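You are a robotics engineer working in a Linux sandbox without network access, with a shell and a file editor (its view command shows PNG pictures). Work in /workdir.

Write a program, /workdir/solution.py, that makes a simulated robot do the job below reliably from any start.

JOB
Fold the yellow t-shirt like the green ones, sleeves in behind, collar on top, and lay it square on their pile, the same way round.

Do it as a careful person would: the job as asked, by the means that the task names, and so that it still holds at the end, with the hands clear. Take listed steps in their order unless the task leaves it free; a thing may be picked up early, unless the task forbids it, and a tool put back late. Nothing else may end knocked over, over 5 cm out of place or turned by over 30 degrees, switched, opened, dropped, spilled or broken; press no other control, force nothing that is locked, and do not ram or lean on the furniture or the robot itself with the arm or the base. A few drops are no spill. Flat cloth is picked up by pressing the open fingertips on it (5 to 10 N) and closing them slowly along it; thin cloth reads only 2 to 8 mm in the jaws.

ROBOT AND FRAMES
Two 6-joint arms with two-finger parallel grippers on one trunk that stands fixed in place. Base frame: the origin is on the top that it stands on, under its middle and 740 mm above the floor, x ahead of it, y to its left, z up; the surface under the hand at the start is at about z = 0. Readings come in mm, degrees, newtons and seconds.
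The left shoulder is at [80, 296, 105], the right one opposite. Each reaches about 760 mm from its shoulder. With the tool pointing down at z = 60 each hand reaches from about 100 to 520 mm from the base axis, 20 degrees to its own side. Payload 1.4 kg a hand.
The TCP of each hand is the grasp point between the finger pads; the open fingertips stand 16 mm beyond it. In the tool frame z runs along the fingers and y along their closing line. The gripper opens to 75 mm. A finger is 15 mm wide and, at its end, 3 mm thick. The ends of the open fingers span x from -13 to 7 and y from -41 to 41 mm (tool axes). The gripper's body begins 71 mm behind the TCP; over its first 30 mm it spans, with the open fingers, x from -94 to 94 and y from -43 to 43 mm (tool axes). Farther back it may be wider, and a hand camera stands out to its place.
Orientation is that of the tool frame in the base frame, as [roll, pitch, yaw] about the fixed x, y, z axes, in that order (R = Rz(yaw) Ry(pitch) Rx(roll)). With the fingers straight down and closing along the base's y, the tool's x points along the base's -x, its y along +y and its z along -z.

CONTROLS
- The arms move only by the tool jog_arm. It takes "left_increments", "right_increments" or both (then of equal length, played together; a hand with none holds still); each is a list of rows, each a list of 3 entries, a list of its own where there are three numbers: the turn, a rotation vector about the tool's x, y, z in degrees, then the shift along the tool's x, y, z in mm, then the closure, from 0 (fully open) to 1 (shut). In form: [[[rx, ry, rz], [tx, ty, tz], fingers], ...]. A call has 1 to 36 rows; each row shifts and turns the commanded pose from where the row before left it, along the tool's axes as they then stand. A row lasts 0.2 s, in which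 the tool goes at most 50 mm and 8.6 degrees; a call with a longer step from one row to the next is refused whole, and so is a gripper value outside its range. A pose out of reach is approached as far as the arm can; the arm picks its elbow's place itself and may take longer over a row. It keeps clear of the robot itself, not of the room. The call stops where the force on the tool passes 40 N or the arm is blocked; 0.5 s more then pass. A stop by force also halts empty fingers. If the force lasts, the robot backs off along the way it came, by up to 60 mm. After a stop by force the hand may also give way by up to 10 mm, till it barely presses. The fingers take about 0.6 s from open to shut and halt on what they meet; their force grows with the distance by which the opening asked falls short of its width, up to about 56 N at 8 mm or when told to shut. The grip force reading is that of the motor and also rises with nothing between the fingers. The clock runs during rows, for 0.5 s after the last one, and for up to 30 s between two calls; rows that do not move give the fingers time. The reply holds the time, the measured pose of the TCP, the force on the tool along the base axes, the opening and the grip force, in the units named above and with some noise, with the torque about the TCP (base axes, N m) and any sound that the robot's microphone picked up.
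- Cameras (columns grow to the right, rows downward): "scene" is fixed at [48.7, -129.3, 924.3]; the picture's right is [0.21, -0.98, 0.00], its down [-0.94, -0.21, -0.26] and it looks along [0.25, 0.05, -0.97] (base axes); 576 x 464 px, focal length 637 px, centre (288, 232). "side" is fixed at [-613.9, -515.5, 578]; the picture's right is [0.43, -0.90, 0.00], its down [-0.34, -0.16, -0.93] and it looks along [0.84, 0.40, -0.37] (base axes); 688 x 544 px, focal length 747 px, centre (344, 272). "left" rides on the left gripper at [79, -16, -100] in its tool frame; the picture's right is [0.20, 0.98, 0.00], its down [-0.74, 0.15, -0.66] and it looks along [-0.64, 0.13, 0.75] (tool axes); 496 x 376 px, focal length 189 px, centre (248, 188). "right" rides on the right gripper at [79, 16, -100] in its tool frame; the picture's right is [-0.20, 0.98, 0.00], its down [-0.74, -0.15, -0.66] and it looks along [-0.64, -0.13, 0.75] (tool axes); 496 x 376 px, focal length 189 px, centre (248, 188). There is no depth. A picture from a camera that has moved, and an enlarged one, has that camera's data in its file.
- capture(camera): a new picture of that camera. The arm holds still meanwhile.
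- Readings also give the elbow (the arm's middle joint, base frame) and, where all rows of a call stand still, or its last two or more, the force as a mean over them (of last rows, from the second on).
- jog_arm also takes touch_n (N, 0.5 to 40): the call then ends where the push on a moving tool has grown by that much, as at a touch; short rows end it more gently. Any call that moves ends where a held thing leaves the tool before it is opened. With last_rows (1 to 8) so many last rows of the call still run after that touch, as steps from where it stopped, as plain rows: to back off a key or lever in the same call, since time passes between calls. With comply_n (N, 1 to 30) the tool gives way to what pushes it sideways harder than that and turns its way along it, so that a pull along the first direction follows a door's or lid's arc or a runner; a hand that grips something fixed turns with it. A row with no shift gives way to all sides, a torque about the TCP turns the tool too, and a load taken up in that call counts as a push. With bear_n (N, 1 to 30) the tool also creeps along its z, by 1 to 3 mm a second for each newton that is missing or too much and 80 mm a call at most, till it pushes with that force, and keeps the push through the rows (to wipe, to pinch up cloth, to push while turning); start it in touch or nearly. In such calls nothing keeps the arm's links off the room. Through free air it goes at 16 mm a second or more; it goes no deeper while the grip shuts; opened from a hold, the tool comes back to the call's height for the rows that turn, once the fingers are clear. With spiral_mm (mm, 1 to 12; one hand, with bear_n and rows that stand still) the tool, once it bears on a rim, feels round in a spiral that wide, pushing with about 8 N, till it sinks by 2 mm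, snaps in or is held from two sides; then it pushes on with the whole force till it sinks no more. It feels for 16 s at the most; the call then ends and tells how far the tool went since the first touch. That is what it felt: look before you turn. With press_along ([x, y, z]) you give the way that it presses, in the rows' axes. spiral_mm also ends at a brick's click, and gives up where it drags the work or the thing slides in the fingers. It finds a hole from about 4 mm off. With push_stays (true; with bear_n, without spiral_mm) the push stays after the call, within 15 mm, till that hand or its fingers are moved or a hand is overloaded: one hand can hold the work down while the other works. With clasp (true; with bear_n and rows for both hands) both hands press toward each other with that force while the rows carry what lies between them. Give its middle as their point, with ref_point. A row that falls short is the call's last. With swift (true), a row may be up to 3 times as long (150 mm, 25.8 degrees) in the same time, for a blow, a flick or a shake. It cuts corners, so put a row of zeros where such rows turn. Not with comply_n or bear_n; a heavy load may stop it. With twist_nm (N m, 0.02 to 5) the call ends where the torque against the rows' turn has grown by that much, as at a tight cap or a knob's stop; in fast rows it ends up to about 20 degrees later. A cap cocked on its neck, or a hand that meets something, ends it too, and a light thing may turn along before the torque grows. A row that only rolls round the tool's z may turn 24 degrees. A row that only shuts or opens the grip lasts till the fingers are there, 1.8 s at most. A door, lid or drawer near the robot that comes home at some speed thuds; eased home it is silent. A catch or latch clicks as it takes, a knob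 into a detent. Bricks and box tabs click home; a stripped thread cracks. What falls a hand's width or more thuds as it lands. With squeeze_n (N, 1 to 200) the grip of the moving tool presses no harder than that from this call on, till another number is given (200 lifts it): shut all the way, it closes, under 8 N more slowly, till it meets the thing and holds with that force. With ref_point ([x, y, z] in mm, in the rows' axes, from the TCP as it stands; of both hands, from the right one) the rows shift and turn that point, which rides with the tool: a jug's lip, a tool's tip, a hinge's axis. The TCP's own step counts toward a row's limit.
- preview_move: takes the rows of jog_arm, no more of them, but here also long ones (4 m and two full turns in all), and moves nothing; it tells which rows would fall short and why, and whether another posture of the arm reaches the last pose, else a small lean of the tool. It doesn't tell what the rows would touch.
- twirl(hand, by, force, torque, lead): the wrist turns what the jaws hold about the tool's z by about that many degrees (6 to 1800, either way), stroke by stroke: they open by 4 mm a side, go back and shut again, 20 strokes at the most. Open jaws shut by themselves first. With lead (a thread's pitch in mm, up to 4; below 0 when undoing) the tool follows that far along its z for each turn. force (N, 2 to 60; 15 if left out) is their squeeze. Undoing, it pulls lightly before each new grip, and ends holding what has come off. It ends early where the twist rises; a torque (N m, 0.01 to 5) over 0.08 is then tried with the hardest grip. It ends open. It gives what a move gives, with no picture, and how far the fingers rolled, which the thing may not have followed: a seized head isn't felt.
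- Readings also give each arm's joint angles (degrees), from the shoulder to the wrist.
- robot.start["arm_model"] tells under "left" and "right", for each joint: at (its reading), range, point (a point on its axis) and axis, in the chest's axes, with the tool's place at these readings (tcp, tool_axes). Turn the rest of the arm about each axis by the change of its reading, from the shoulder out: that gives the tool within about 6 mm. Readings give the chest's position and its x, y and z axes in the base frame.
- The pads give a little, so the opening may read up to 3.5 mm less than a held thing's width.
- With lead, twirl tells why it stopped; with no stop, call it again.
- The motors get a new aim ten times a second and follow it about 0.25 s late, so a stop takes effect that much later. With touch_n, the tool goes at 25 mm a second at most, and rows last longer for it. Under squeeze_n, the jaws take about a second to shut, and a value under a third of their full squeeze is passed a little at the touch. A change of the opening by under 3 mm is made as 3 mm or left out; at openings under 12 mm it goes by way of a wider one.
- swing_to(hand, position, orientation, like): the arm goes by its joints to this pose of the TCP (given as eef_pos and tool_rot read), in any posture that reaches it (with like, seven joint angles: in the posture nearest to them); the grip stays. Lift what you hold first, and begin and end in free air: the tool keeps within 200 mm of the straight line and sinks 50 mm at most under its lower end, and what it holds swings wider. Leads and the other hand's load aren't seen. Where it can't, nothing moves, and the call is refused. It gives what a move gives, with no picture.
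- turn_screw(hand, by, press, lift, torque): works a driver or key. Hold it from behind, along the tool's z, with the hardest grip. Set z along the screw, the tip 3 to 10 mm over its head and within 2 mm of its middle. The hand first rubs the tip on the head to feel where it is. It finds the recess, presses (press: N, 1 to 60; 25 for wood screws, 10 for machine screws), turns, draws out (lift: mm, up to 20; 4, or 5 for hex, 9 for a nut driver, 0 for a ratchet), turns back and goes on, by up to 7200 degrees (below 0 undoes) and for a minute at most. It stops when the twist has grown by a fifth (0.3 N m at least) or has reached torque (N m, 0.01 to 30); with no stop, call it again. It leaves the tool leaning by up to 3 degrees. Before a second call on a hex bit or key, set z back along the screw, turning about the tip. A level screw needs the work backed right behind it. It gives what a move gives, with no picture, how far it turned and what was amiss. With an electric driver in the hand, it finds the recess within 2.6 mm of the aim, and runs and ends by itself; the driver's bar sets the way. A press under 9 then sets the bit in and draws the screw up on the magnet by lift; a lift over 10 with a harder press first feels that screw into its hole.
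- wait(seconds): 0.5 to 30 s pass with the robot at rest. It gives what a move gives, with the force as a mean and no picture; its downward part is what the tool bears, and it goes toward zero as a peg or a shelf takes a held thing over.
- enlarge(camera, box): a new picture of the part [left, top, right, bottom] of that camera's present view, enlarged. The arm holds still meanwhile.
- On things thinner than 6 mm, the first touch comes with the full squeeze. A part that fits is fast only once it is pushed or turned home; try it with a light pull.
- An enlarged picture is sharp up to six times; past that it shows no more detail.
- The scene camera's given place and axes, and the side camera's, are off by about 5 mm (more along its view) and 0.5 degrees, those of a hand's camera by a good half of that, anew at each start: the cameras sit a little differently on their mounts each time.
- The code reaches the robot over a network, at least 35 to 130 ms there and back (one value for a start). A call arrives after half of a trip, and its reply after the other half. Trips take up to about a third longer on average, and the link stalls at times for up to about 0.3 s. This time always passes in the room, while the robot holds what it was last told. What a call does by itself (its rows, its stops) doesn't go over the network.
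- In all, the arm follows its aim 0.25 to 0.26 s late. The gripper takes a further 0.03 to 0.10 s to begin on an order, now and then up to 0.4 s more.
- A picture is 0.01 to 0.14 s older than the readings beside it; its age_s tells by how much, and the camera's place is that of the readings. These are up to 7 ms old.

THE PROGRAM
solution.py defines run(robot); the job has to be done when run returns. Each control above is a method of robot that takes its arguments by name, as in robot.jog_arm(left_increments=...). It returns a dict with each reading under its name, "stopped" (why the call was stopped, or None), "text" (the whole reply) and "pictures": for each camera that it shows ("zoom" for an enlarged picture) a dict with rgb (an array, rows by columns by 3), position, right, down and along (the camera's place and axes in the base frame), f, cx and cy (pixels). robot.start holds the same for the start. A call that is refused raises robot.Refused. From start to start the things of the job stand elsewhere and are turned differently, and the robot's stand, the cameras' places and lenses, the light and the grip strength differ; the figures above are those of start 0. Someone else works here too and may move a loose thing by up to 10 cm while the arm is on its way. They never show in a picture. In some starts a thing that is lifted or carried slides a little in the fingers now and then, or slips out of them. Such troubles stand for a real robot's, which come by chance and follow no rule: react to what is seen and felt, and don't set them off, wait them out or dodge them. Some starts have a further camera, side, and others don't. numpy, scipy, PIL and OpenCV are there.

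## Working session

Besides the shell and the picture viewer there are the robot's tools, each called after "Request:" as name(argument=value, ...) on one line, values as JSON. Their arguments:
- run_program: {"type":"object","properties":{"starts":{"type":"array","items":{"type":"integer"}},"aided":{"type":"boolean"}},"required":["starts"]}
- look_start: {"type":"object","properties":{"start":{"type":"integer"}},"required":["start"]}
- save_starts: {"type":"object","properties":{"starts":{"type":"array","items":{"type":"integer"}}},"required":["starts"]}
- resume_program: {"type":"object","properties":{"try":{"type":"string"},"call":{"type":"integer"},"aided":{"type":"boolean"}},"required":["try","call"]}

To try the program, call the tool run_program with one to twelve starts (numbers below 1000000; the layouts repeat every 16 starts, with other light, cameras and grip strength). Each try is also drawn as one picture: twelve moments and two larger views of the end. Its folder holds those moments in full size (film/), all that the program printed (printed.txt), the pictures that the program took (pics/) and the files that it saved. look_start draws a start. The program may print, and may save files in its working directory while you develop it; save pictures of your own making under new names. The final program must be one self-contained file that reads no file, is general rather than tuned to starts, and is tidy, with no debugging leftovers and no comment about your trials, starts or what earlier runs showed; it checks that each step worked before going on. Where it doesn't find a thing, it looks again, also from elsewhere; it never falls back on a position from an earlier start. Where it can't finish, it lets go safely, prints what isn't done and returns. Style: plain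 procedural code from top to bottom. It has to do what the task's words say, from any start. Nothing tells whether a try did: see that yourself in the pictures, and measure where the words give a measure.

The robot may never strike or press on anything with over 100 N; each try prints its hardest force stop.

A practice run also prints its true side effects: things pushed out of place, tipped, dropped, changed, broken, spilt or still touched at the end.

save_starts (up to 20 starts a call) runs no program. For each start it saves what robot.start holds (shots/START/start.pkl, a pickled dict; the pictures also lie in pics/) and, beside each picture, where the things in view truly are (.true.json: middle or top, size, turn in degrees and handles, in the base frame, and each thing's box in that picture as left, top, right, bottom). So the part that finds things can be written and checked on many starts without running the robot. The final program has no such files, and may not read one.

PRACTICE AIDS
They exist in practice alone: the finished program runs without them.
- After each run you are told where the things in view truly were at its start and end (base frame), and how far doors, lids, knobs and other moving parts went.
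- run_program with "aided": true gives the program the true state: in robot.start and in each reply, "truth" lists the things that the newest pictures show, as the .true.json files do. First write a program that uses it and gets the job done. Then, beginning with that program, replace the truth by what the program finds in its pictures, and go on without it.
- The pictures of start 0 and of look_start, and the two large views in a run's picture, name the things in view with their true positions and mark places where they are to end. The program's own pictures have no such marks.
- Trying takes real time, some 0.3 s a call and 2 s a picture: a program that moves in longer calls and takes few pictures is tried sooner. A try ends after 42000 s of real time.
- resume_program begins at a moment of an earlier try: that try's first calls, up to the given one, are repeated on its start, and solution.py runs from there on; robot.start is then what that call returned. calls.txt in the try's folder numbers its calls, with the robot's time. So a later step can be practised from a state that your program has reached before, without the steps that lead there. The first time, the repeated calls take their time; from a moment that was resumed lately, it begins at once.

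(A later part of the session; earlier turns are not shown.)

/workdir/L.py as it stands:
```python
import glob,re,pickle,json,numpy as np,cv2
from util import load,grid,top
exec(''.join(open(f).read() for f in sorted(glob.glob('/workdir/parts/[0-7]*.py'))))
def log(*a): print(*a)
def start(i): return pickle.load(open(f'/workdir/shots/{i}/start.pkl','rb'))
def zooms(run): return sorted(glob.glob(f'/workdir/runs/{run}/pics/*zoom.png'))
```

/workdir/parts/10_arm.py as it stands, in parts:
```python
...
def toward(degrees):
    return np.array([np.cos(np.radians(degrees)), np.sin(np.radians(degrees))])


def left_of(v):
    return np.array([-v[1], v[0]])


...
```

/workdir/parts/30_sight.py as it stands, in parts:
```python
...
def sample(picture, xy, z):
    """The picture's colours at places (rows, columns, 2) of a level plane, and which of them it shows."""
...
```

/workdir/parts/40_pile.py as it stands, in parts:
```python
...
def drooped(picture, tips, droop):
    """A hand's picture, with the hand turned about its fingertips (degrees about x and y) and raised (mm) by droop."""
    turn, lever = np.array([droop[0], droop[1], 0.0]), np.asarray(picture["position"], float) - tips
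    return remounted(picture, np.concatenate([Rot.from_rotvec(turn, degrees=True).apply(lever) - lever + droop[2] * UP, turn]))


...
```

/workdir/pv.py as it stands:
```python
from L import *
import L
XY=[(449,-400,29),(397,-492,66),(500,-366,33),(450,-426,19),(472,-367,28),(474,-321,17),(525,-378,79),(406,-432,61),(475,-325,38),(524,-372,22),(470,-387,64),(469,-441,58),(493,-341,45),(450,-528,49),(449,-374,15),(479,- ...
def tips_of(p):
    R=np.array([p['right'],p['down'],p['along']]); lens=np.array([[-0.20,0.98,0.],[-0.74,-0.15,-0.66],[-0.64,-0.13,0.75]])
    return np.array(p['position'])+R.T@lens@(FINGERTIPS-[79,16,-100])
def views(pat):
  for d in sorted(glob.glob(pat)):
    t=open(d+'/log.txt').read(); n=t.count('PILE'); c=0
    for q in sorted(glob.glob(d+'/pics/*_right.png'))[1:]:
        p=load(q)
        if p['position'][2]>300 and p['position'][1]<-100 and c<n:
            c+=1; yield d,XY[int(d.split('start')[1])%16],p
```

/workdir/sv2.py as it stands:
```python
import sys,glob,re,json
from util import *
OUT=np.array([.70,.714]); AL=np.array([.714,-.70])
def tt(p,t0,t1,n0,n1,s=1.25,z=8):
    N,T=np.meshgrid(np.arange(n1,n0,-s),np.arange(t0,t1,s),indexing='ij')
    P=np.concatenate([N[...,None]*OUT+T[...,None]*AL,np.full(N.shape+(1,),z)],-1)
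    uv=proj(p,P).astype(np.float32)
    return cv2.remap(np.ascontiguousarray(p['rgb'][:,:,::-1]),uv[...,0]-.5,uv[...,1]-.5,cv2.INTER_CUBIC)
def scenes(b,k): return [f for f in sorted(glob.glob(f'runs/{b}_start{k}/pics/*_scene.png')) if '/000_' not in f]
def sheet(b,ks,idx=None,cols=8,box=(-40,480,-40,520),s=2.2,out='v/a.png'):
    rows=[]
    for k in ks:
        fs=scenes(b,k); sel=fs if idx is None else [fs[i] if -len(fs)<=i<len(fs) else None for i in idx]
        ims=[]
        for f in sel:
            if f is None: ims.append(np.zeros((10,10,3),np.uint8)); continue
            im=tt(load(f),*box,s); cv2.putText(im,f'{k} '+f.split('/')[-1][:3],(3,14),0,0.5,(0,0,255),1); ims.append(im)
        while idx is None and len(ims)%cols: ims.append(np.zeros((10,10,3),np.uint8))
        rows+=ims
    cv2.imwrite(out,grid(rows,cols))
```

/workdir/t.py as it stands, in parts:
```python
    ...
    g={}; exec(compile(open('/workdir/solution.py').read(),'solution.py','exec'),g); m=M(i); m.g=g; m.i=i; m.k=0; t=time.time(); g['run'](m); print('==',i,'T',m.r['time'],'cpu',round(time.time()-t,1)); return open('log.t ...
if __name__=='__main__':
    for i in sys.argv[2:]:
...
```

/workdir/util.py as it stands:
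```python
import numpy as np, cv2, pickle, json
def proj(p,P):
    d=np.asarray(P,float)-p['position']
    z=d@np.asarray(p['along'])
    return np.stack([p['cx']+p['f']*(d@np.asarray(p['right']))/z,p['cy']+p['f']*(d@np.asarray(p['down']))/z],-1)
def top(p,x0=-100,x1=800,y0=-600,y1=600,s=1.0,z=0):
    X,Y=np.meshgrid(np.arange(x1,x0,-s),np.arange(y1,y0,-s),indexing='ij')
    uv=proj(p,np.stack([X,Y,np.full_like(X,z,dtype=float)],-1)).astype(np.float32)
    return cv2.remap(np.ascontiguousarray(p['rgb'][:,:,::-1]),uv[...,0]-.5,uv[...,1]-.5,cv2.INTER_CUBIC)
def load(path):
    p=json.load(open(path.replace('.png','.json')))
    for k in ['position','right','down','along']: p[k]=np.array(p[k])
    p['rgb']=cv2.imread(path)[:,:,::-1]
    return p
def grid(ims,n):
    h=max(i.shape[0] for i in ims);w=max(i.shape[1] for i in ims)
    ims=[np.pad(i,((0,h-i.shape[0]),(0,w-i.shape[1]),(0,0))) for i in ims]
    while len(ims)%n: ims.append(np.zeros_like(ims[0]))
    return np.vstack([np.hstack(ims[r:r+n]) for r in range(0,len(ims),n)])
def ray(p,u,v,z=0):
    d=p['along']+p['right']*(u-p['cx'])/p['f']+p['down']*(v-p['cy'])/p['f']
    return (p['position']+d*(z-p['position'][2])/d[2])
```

Request:
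run_program(starts=[32,33,34,35,36,37,38,39,40,41,42,43], aided=true)

```text
start 32: the program ran to its end; ended at 159 s after 97 calls; force stops 0; side effects: none; picture: runs/019_start32/film.png
truly, at the start (base frame, mm): yellow stamped t-shirt middle [228.0, -173.0, 30.0], its own corners (two of the hem, then the upper outer ends) [[195.0, -189.0, 2.0], [161.0, -141.0, 2.0], [174.0, -181.0, 23.0], [252.0, -148.0, 2.0]], the middle of its top edge [207.0, -104.0, 2.0], 21% lying open; folded green t-shirt middle [449.0, -400.0, 31.0], turned -61.0 degrees; folded green t-shirt middle [455.0, -392.0, 10.0], turned -63.0 degrees
truly, at the end (base frame, mm): yellow stamped t-shirt middle [437.0, -392.0, 55.0], its own corners (two of the hem, then the upper outer ends) [[464.0, -279.0, 46.0], [554.0, -430.0, 48.0], [450.0, -435.0, 59.0], [437.0, -279.0, 42.0]], the middle of its top edge [556.0, -358.0, 43.0], 30% lying open; folded green t-shirt middle [449.0, -400.0, 31.0], turned -61.0 degrees; folded green t-shirt middle [455.0, -392.0, 10.0], turned -63.0 degrees
The t-shirt lies folded on the pile.

start 33: the program ran to its end; ended at 171 s after 109 calls; force stops 0; side effects: none; picture: runs/019_start33/film.png
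truly, at the start (base frame, mm): yellow stamped t-shirt middle [228.0, -173.0, 30.0], its own corners (two of the hem, then the upper outer ends) [[195.0, -189.0, 2.0], [161.0, -141.0, 2.0], [174.0, -181.0, 23.0], [252.0, -148.0, 2.0]], the middle of its top edge [207.0, -104.0, 2.0], 21% lying open; folded green t-shirt middle [397.0, -492.0, 31.0], turned -24.0 degrees; folded green t-shirt middle [397.0, -480.0, 10.0], turned -27.0 degrees
truly, at the end (base frame, mm): yellow stamped t-shirt middle [377.0, -474.0, 48.0], its own corners (two of the hem, then the upper outer ends) [[239.0, -431.0, 2.0], [430.0, -453.0, 52.0], [397.0, -377.0, 47.0], [278.0, -394.0, 7.0]], the middle of its top edge [488.0, -383.0, 37.0], 36% lying open; folded green t-shirt middle [397.0, -492.0, 31.0], turned -24.0 degrees; folded green t-shirt middle [397.0, -480.0, 10.0], turned -27.0 degrees
The t-shirt lies folded on the pile.

start 34: the program ran to its end; ended at 152 s after 99 calls; force stops 0; side effects: none; picture: runs/019_start34/film.png
truly, at the start (base frame, mm): yellow stamped t-shirt middle [228.0, -173.0, 30.0], its own corners (two of the hem, then the upper outer ends) [[195.0, -189.0, 2.0], [161.0, -141.0, 2.0], [174.0, -181.0, 23.0], [252.0, -148.0, 2.0]], the middle of its top edge [207.0, -104.0, 2.0], 21% lying open; folded green t-shirt middle [500.0, -366.0, 31.0], turned -57.0 degrees; folded green t-shirt middle [508.0, -360.0, 10.0], turned -60.0 degrees
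truly, at the end (base frame, mm): yellow stamped t-shirt middle [478.0, -363.0, 55.0], its own corners (two of the hem, then the upper outer ends) [[482.0, -261.0, 53.0], [588.0, -406.0, 43.0], [551.0, -407.0, 58.0], [473.0, -274.0, 57.0]], the middle of its top edge [592.0, -312.0, 44.0], 30% lying open; folded green t-shirt middle [500.0, -366.0, 31.0], turned -57.0 degrees; folded green t-shirt middle [508.0, -360.0, 10.0], turned -60.0 degrees
The t-shirt lies folded on the pile.

start 35: the program ran to its end; ended at 161 s after 106 calls; force stops 1, the hardest at 84 N; side effects: none; picture: runs/019_start35/film.png
truly, at the start (base frame, mm): yellow stamped t-shirt middle [228.0, -173.0, 30.0], its own corners (two of the hem, then the upper outer ends) [[195.0, -189.0, 2.0], [161.0, -141.0, 2.0], [174.0, -181.0, 23.0], [252.0, -148.0, 2.0]], the middle of its top edge [207.0, -104.0, 2.0], 21% lying open; folded green t-shirt middle [450.0, -426.0, 31.0], turned -71.0 degrees; folded green t-shirt middle [453.0, -417.0, 10.0], turned -73.0 degrees
truly, at the end (base frame, mm): yellow stamped t-shirt middle [441.0, -410.0, 52.0], its own corners (two of the hem, then the upper outer ends) [[453.0, -302.0, 27.0], [500.0, -394.0, 43.0], [517.0, -431.0, 47.0], [471.0, -292.0, 13.0]], the middle of its top edge [576.0, -429.0, 38.0], 35% lying open; folded green t-shirt middle [450.0, -426.0, 31.0], turned -71.0 degrees; folded green t-shirt middle [453.0, -417.0, 10.0], turned -73.0 degrees
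The t-shirt lies folded on the pile.

start 36: the program ran to its end; ended at 208 s after 100 calls; force stops 0; side effects: none; picture: runs/019_start36/film.png
truly, at the start (base frame, mm): yellow stamped t-shirt middle [228.0, -173.0, 30.0], its own corners (two of the hem, then the upper outer ends) [[195.0, -189.0, 2.0], [161.0, -141.0, 2.0], [174.0, -181.0, 23.0], [252.0, -148.0, 2.0]], the middle of its top edge [207.0, -104.0, 2.0], 21% lying open; folded green t-shirt middle [472.0, -367.0, 31.0], turned -62.0 degrees; folded green t-shirt middle [478.0, -359.0, 10.0], turned -64.0 degrees
truly, at the end (base frame, mm): yellow stamped t-shirt middle [430.0, 135.0, 21.0], its own corners (two of the hem, then the upper outer ends) [[529.0, 21.0, 1.0], [345.0, 217.0, 1.0], [281.0, 296.0, 11.0], [608.0, 20.0, 15.0]], the middle of its top edge [479.0, 187.0, 2.0], 29% lying open; folded green t-shirt middle [472.0, -367.0, 31.0], turned -62.0 degrees; folded green t-shirt middle [478.0, -359.0, 10.0], turned -64.0 degrees
Not done: time cap

start 37: the program ran to its end; ended at 201 s after 87 calls; force stops 0; side effects: none; picture: runs/019_start37/film.png
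truly, at the start (base frame, mm): yellow stamped t-shirt middle [228.0, -173.0, 30.0], its own corners (two of the hem, then the upper outer ends) [[195.0, -189.0, 2.0], [161.0, -141.0, 2.0], [174.0, -181.0, 23.0], [252.0, -148.0, 2.0]], the middle of its top edge [207.0, -104.0, 2.0], 21% lying open; folded green t-shirt middle [474.0, -321.0, 31.0], turned -73.0 degrees; folded green t-shirt middle [477.0, -312.0, 10.0], turned -76.0 degrees
truly, at the end (base frame, mm): yellow stamped t-shirt middle [256.0, -88.0, 15.0], its own corners (two of the hem, then the upper outer ends) [[244.0, 103.0, 25.0], [347.0, -60.0, 2.0], [250.0, -278.0, 1.0], [264.0, 69.0, 1.0]], the middle of its top edge [287.0, -110.0, 7.0], 33% lying open; folded green t-shirt middle [474.0, -321.0, 31.0], turned -73.0 degrees; folded green t-shirt middle [477.0, -312.0, 10.0], turned -76.0 degrees
Not done: time cap

start 38: the program ran to its end; ended at 179 s after 111 calls; force stops 0; side effects: none; picture: runs/019_start38/film.png
truly, at the start (base frame, mm): yellow stamped t-shirt middle [228.0, -173.0, 30.0], its own corners (two of the hem, then the upper outer ends) [[195.0, -189.0, 2.0], [161.0, -141.0, 2.0], [174.0, -181.0, 23.0], [252.0, -148.0, 2.0]], the middle of its top edge [207.0, -104.0, 2.0], 21% lying open; folded green t-shirt middle [525.0, -378.0, 31.0], turned -11.0 degrees; folded green t-shirt middle [524.0, -370.0, 10.0], turned -14.0 degrees
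truly, at the end (base frame, mm): yellow stamped t-shirt middle [530.0, -398.0, 51.0], its own corners (two of the hem, then the upper outer ends) [[406.0, -348.0, 12.0], [642.0, -348.0, 20.0], [562.0, -348.0, 43.0], [385.0, -370.0, 25.0]], the middle of its top edge [575.0, -272.0, 47.0], 38% lying open; folded green t-shirt middle [525.0, -378.0, 31.0], turned -11.0 degrees; folded green t-shirt middle [524.0, -370.0, 10.0], turned -14.0 degrees
The t-shirt lies folded on the pile.

start 39: the program ran to its end; ended at 149 s after 96 calls; force stops 0; side effects: none; picture: runs/019_start39/film.png
truly, at the start (base frame, mm): yellow stamped t-shirt middle [228.0, -173.0, 30.0], its own corners (two of the hem, then the upper outer ends) [[195.0, -189.0, 2.0], [161.0, -141.0, 2.0], [174.0, -181.0, 23.0], [252.0, -148.0, 2.0]], the middle of its top edge [207.0, -104.0, 2.0], 21% lying open; folded green t-shirt middle [406.0, -432.0, 31.0], turned -29.0 degrees; folded green t-shirt middle [404.0, -417.0, 10.0], turned -31.0 degrees
truly, at the end (base frame, mm): yellow stamped t-shirt middle [404.0, -439.0, 51.0], its own corners (two of the hem, then the upper outer ends) [[358.0, -342.0, 46.0], [514.0, -398.0, 43.0], [467.0, -397.0, 54.0], [365.0, -338.0, 47.0]], the middle of its top edge [490.0, -343.0, 40.0], 34% lying open; folded green t-shirt middle [406.0, -432.0, 31.0], turned -29.0 degrees; folded green t-shirt middle [404.0, -417.0, 10.0], turned -31.0 degrees
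The t-shirt lies folded on the pile.

start 40: the program ran to its end; ended at 186 s after 122 calls; force stops 1, the hardest at 40 N; side effects: none; picture: runs/019_start40/film.png
truly, at the start (base frame, mm): yellow stamped t-shirt middle [228.0, -173.0, 30.0], its own corners (two of the hem, then the upper outer ends) [[195.0, -189.0, 2.0], [161.0, -141.0, 2.0], [174.0, -181.0, 23.0], [252.0, -148.0, 2.0]], the middle of its top edge [207.0, -104.0, 2.0], 21% lying open; folded green t-shirt middle [475.0, -325.0, 31.0], turned -52.0 degrees; folded green t-shirt middle [485.0, -320.0, 10.0], turned -54.0 degrees
truly, at the end (base frame, mm): yellow stamped t-shirt middle [447.0, -309.0, 55.0], its own corners (two of the hem, then the upper outer ends) [[477.0, -243.0, 46.0], [497.0, -321.0, 43.0], [549.0, -328.0, 43.0], [444.0, -220.0, 22.0]], the middle of its top edge [538.0, -213.0, 21.0], 29% lying open; folded green t-shirt middle [473.0, -335.0, 31.0], turned -46.0 degrees; folded green t-shirt middle [484.0, -320.0, 10.0], turned -54.0 degrees
The t-shirt lies folded on the pile.

start 41: the program ran to its end; ended at 207 s after 100 calls; force stops 0; side effects: none; picture: runs/019_start41/film.png
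truly, at the start (base frame, mm): yellow stamped t-shirt middle [228.0, -173.0, 30.0], its own corners (two of the hem, then the upper outer ends) [[195.0, -189.0, 2.0], [161.0, -141.0, 2.0], [174.0, -181.0, 23.0], [252.0, -148.0, 2.0]], the middle of its top edge [207.0, -104.0, 2.0], 21% lying open; folded green t-shirt middle [524.0, -372.0, 31.0], turned -68.0 degrees; folded green t-shirt middle [528.0, -362.0, 10.0], turned -71.0 degrees
truly, at the end (base frame, mm): yellow stamped t-shirt middle [409.0, 159.0, 16.0], its own corners (two of the hem, then the upper outer ends) [[567.0, 109.0, 2.0], [607.0, -3.0, 2.0], [360.0, 246.0, 17.0], [245.0, 242.0, 4.0]], the middle of its top edge [300.0, 317.0, 4.0], 37% lying open; folded green t-shirt middle [524.0, -372.0, 31.0], turned -68.0 degrees
Not done: time cap

start 42: the program ran to its end; ended at 149 s after 91 calls; force stops 0; side effects: none; picture: runs/019_start42/film.png
truly, at the start (base frame, mm): yellow stamped t-shirt middle [228.0, -173.0, 30.0], its own corners (two of the hem, then the upper outer ends) [[195.0, -189.0, 2.0], [161.0, -141.0, 2.0], [174.0, -181.0, 23.0], [252.0, -148.0, 2.0]], the middle of its top edge [207.0, -104.0, 2.0], 21% lying open; folded green t-shirt middle [470.0, -387.0, 31.0], turned -26.0 degrees; folded green t-shirt middle [469.0, -374.0, 10.0], turned -28.0 degrees
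truly, at the end (base frame, mm): yellow stamped t-shirt middle [459.0, -398.0, 52.0], its own corners (two of the hem, then the upper outer ends) [[404.0, -309.0, 46.0], [560.0, -351.0, 43.0], [523.0, -352.0, 50.0], [501.0, -331.0, 48.0]], the middle of its top edge [508.0, -288.0, 43.0], 34% lying open; folded green t-shirt middle [470.0, -387.0, 31.0], turned -26.0 degrees; folded green t-shirt middle [469.0, -374.0, 10.0], turned -28.0 degrees
The t-shirt lies folded on the pile.

start 43: the program ran to its end; ended at 183 s after 106 calls; force stops 0; side effects: none; picture: runs/019_start43/film.png
truly, at the start (base frame, mm): yellow stamped t-shirt middle [228.0, -173.0, 30.0], its own corners (two of the hem, then the upper outer ends) [[195.0, -189.0, 2.0], [161.0, -141.0, 2.0], [174.0, -181.0, 23.0], [252.0, -148.0, 2.0]], the middle of its top edge [207.0, -104.0, 2.0], 21% lying open; folded green t-shirt middle [469.0, -441.0, 31.0], turned -32.0 degrees; folded green t-shirt middle [468.0, -425.0, 10.0], turned -35.0 degrees
truly, at the end (base frame, mm): yellow stamped t-shirt middle [463.0, -447.0, 54.0], its own corners (two of the hem, then the upper outer ends) [[402.0, -349.0, 46.0], [559.0, -396.0, 43.0], [553.0, -428.0, 51.0], [424.0, -361.0, 44.0]], the middle of its top edge [545.0, -352.0, 43.0], 32% lying open; folded green t-shirt middle [469.0, -441.0, 31.0], turned -32.0 degrees; folded green t-shirt middle [468.0, -425.0, 10.0], turned -35.0 degrees
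The t-shirt lies folded on the pile.
```

```bash
cd /workdir; for k in $(seq 32 43); do echo "== $k"; grep -E 'LOOK|BOX|FINAL|FAULT|UNFIN|STOP|REACH|ARMS|NO GRIP|BAD|TURN|PREVIEW' runs/019_start$k/log.txt | cut -c1-170; done
```

```text
== 32
LOOK 2.4 area 30 print 0 []
LOOK 33.0 area 107 print 0 ['ends']
LOOK 52.6 area 137 print 0 ['ends', 'hem']
ARMS 22.0 0 15 [[402, 177, 2, 38, -18, 20], [461, 127, 1, 38, 15, -8]]
BOX 123.4 [245. -57.] -139 [219. 171.] 1.0 10
TURN 120.0 28 0 [[603, -171, 286, 87, 0, 21], [667, -288, 286, 62, 13, 62], [409, -277, 66, 58, 20, 3], [473, -393, 76, 12, 17, 52]]
BOX 155.9 [ 467. -379.] 21 [232. 226.] 0.94 12
FINAL [ 1. 15.] -7 [232. 226.]
FAULT the t-shirt is not folded neatly to the size of the others
== 33
LOOK 2.4 area 30 print 0 []
LOOK 31.3 area 108 print 0 ['ends']
LOOK 50.5 area 135 print 0 ['ends', 'hem']
ARMS 7.0 1 2 [[182, -63, 42, -5, 34, -27], [264, -80, 46, 8, 35, -6]]
ARMS -4.0 0 1 [[172, -72, 42, -5, 34, -27], [268, -76, 46, 8, 35, -6]]
STOP None ['row 1 (row 1: the arm would meet the other arm; short by 13.0 mm and 2.0 degrees)', 'row 1 (row 1: the arm would meet the other arm; short by 6.0 mm and 0.0 d
BOX 129.1 [258. -52.] -143 [225. 176.] 0.93 10
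TURN 220.0 68 0 [[390, -138, 292, 54, 0, -30], [490, -179, 292, 40, 15, 21], [304, -348, 66, 57, 13, -48], [404, -389, 76, -2, 20, 9]]
BOX 167.8 [ 368. -464.] 61 [257. 246.] 0.81 19
FINAL [20. 41.] -7 [257. 246.]
FAULT the t-shirt is not the same way round as the others
== 34
LOOK 2.6 area 30 print 0 []
LOOK 31.9 area 103 print 0 ['ends']
LOOK 51.7 area 133 print 0 ['ends', 'hem']
ARMS 20.0 1 2 [[163, -77, 46, -2, 29, -27], [251, -117, 47, 20, 29, 9]]
BOX 115.9 [243. -53.] -141 [221. 174.] 0.99 9
TURN 120.0 30 0 [[631, -127, 288, 86, -2, 24], [705, -256, 288, 68, 9, 64], [437, -239, 66, 56, 20, 7], [511, -367, 76, 16, 12, 54]]
BOX 149.0 [ 500. -353.] 22 [237. 220.] 0.95 14
FINAL [-8. 15.] -8 [237. 220.]
FAULT the t-shirt is not folded neatly to the size of the others
== 35
LOOK 2.5 area 30 print 0 []
STOP stopped in row 9 (right hand): the held thing left the tool; the commanded pose is now the measured one [] [([90.0, 70.0, 22.0], [-0.2, -0.6, -0.8]), ([366.0, -204.0
LOOK 34.6 area 101 print 0 ['ends']
LOOK 54.5 area 130 print 0 ['ends', 'hem']
STOP stopped in row 6 (left hand): the force on the tool passed its limit at 84 N (the readings are from after the stop); the commanded pose is now the measured one [] [(
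ARMS 13.0 0 15 [[415, 199, 1, 36, -16, 19], [459, 140, 3, 40, 8, 0]]
ARMS 18.0 0 1 [[195, -48, 39, -2, 34, -27], [291, -71, 44, 12, 29, 2]]
BOX 125.8 [267. -54.] -138 [224. 173.] 0.99 12
TURN 200.0 17 0 [[658, -130, 291, 93, 0, 37], [703, -274, 291, 65, 5, 74], [453, -233, 66, 58, 19, 20], [499, -376, 76, 18, 9, 63]]
BOX 158.0 [ 448. -410.] 12 [227. 247.] 0.96 18
FINAL [ 3. 25.] -5 [227. 247.]
FAULT the t-shirt is not folded neatly to the size of the others
== 36
LOOK 2.4 area 31 print 0 []
LOOK 25.8 area 31 print 0 []
LOOK 78.0 area 79 print 0 ['ends']
LOOK 97.8 area 72 print 0 ['ends', 'ends']
LOOK 117.7 area 53 print 0 ['ends', 'ends', 'ends']
LOOK 137.2 area 48 print 0 ['ends', 'ends', 'ends', 'ends']
LOOK 188.1 area 77 print 0 ['ends']
UNFINISHED time cap
== 37
LOOK 2.4 area 29 print 0 []
LOOK 35.0 area 83 print 74 ['ends']
ARMS -5.0 2 15 [[321, 161, 116, -2, 0, -46], [151, 58, 116, 1, 0, 60]]
LOOK 55.1 area 104 print 0 ['ends', 'hem']
LOOK 79.2 area 108 print 0 ['ends', 'hem', 'hem']
LOOK 105.3 area 92 print 0 ['ends', 'hem', 'hem', 'ends']
LOOK 125.1 area 88 print 77 ['ends', 'hem', 'hem', 'ends', 'ends']
LOOK 145.2 area 87 print 0 ['ends', 'hem', 'hem', 'ends', 'ends', 'ends']
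LOOK 164.4 area 127 print 0 ['ends', 'hem', 'hem', 'ends', 'ends', 'ends', 'hem']
LOOK 183.7 area 130 print 0 ['ends', 'hem', 'hem', 'ends', 'ends', 'ends', 'hem', 'hem']
UNFINISHED time cap
== 38
LOOK 2.7 area 30 print 0 []
LOOK 39.7 area 98 print 11 ['ends']
LOOK 60.6 area 102 print 0 ['ends', 'ends']
LOOK 80.0 area 128 print 0 ['ends', 'ends', 'hem']
BOX 141.4 [250. -58.] -139 [231. 180.] 0.97 12
TURN 200.0 81 0 [[385, -60, 298, 45, 0, -37], [537, -84, 298, 54, 13, 16], [348, -289, 66, 46, 11, -55], [501, -314, 76, 9, 20, 8]]
BOX 176.2 [ 515. -384.] 88 [254. 253.] 0.9 13
FINAL [-11.  14.] 7 [254. 253.]
FAULT the t-shirt is not folded neatly to the size of the others
== 39
LOOK 2.4 area 30 print 0 []
LOOK 32.0 area 115 print 0 ['ends']
LOOK 51.9 area 138 print 0 ['ends', 'hem']
BOX 110.7 [246. -48.] -137 [221. 179.] 1.0 8
TURN 180.0 61 1 [[393, -112, 288, 51, 0, -22], [526, -187, 288, 44, 17, 40], [283, -306, 66, 47, 15, -42], [417, -381, 76, 6, 19, 18]]
BOX 146.3 [ 418. -428.] 60 [230. 224.] 0.93 13
FINAL [3. 7.] -1 [230. 224.]
FAULT the t-shirt is not folded neatly to the size of the others
== 40
LOOK 2.6 area 31 print 0 []
LOOK 31.9 area 100 print 0 ['ends']
LOOK 57.0 area 132 print 0 ['ends', 'hem']
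STOP None ["row 5 (row 5: the arm would meet the robot's body; short by 15.0 mm and 0.0 degrees)"] [([66.0, 65.0, 22.0], [0.8, -0.4, 3.0])]
REACH right -4.8 [82. 47.  8. -6.  0. 17.  1.]
STOP stopped in row 3 (right hand): the force on the tool passed its limit at 40 N (the readings are from after the stop); the commanded pose is now the measured one [] [
BOX 126.4 [333.  19.] -135 [414. 169.] 0.94 14
BOX 148.4 [267. -47.] -154 [233. 173.] 0.96 14
TURN 60.0 36 4 [[566, -123, 300, 75, 0, 16], [651, -242, 300, 61, 13, 61], [375, -259, 66, 52, 20, -6], [460, -379, 76, 14, 14, 47]]
BOX 182.3 [ 465. -298.] 38 [239. 196.] 0.94 11
FINAL [-7. 28.] 2 [239. 196.]
FAULT the t-shirt does not lie square on the pile
== 41
LOOK 2.4 area 30 print 0 []
LOOK 72.9 area 64 print 0 ['ends']
LOOK 92.8 area 76 print 0 ['ends', 'ends']
LOOK 113.7 area 56 print 0 ['ends', 'ends', 'ends']
LOOK 135.2 area 100 print 0 ['ends', 'ends', 'ends', 'ends']
ARMS -4.0 2 14 [[323, 185, 122, -3, 0, -58], [198, 36, 122, 3, 0, 37]]
LOOK 155.1 area 97 print 386 ['ends', 'ends', 'ends', 'ends', 'hem']
UNFINISHED time cap
== 42
LOOK 2.4 area 30 print 0 []
LOOK 32.3 area 107 print 0 ['ends']
LOOK 51.7 area 143 print 0 ['ends', 'hem']
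ARMS 22.0 2 3 [[162, -49, 37, -10, 26, -28], [245, -122, 48, 23, 29, -1]]
BOX 113.6 [240. -56.] -136 [222. 173.] 1.0 8
TURN 160.0 65 0 [[429, -92, 289, 51, 0, -22], [562, -153, 289, 52, 10, 24], [335, -296, 66, 50, 15, -42], [468, -357, 76, 6, 19, 17]]
BOX 146.1 [ 460. -397.] 69 [246. 227.] 0.94 11
FINAL [-11.  11.] 4 [246. 227.]
FAULT the t-shirt is not folded neatly to the size of the others
== 43
LOOK 2.4 area 30 print 0 []
LOOK 33.2 area 89 print 28 ['ends']
LOOK 51.6 area 103 print 0 ['ends', 'ends']
LOOK 71.9 area 133 print 0 ['ends', 'ends', 'hem']
BOX 139.2 [244. -45.] -138 [223. 173.] 0.99 9
TURN 200.0 60 1 [[470, -97, 290, 57, 0, -14], [584, -162, 290, 54, 14, 28], [359, -293, 66, 52, 17, -35], [473, -358, 76, 8, 19, 23]]
BOX 180.4 [ 471. -426.] 60 [228. 227.] 0.95 13
FINAL [ 4. 10.] 0 [228. 227.]
FAULT the t-shirt is not folded neatly to the size of the others
```

```bash
cd /workdir && cat > fv.py <<'E'
from L import *
import L,sys
from pv import XY,tips_of
from sv2 import scenes, tt
def final_view(d,s=1.25,half=190):
    t=open(d+'/log.txt').read(); m=re.findall(r'PILE \S+ \[([^\]]*)\] \S+ True',t)
    if not m or 'FINAL' not in t: return None
    x=np.array(m[-1].split(),float); p=load(sorted(glob.glob(d+'/pics/*_right.png'))[-1]); p=drooped(p,tips_of(p),x[3:])
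    ax=toward(x[2]); u=np.arange(half,-half,-s); xy=x[:2]+u[:,None,None]*ax+u[None,:,None]*left_of(ax)
    im=sample(p,xy,56.)[0][:,:,::-1].astype(np.uint8).copy(); c=half/s
    for e,col in ((0,(255,0,0)),(25,(0,0,255))): cv2.rectangle(im,(int(c-(94.5+e)/s),int(c-(114.5+e)/s)),(int(c+(94.5+e)/s),int(c+(114.5+e)/s)),col,1)
    cv2.putText(im,d.split('start')[1],(3,16),0,0.6,(0,0,255),2); return im
def pack_view(d,s=1.25):
    k=d.split('start')[1]; b=d[5:8]; fs=scenes(b,k)
    return [tt(load(f),23,403,-60,320,s) for f in fs[-3:-1]]
if __name__=='__main__':
    ims=[]
    for d in sorted(glob.glob(f'runs/{sys.argv[1]}_start*')):
        im=final_view(d)
        if im is not None: ims.append(im)
    cv2.imwrite('v/a.png',grid(ims,5 if len(ims)<11 else 4))
E
python - <<'E'
import sys,runpy; sys.argv=['fv','019']; runpy.run_path('fv.py',run_name='__main__')
E
```

```text
(no output)
```

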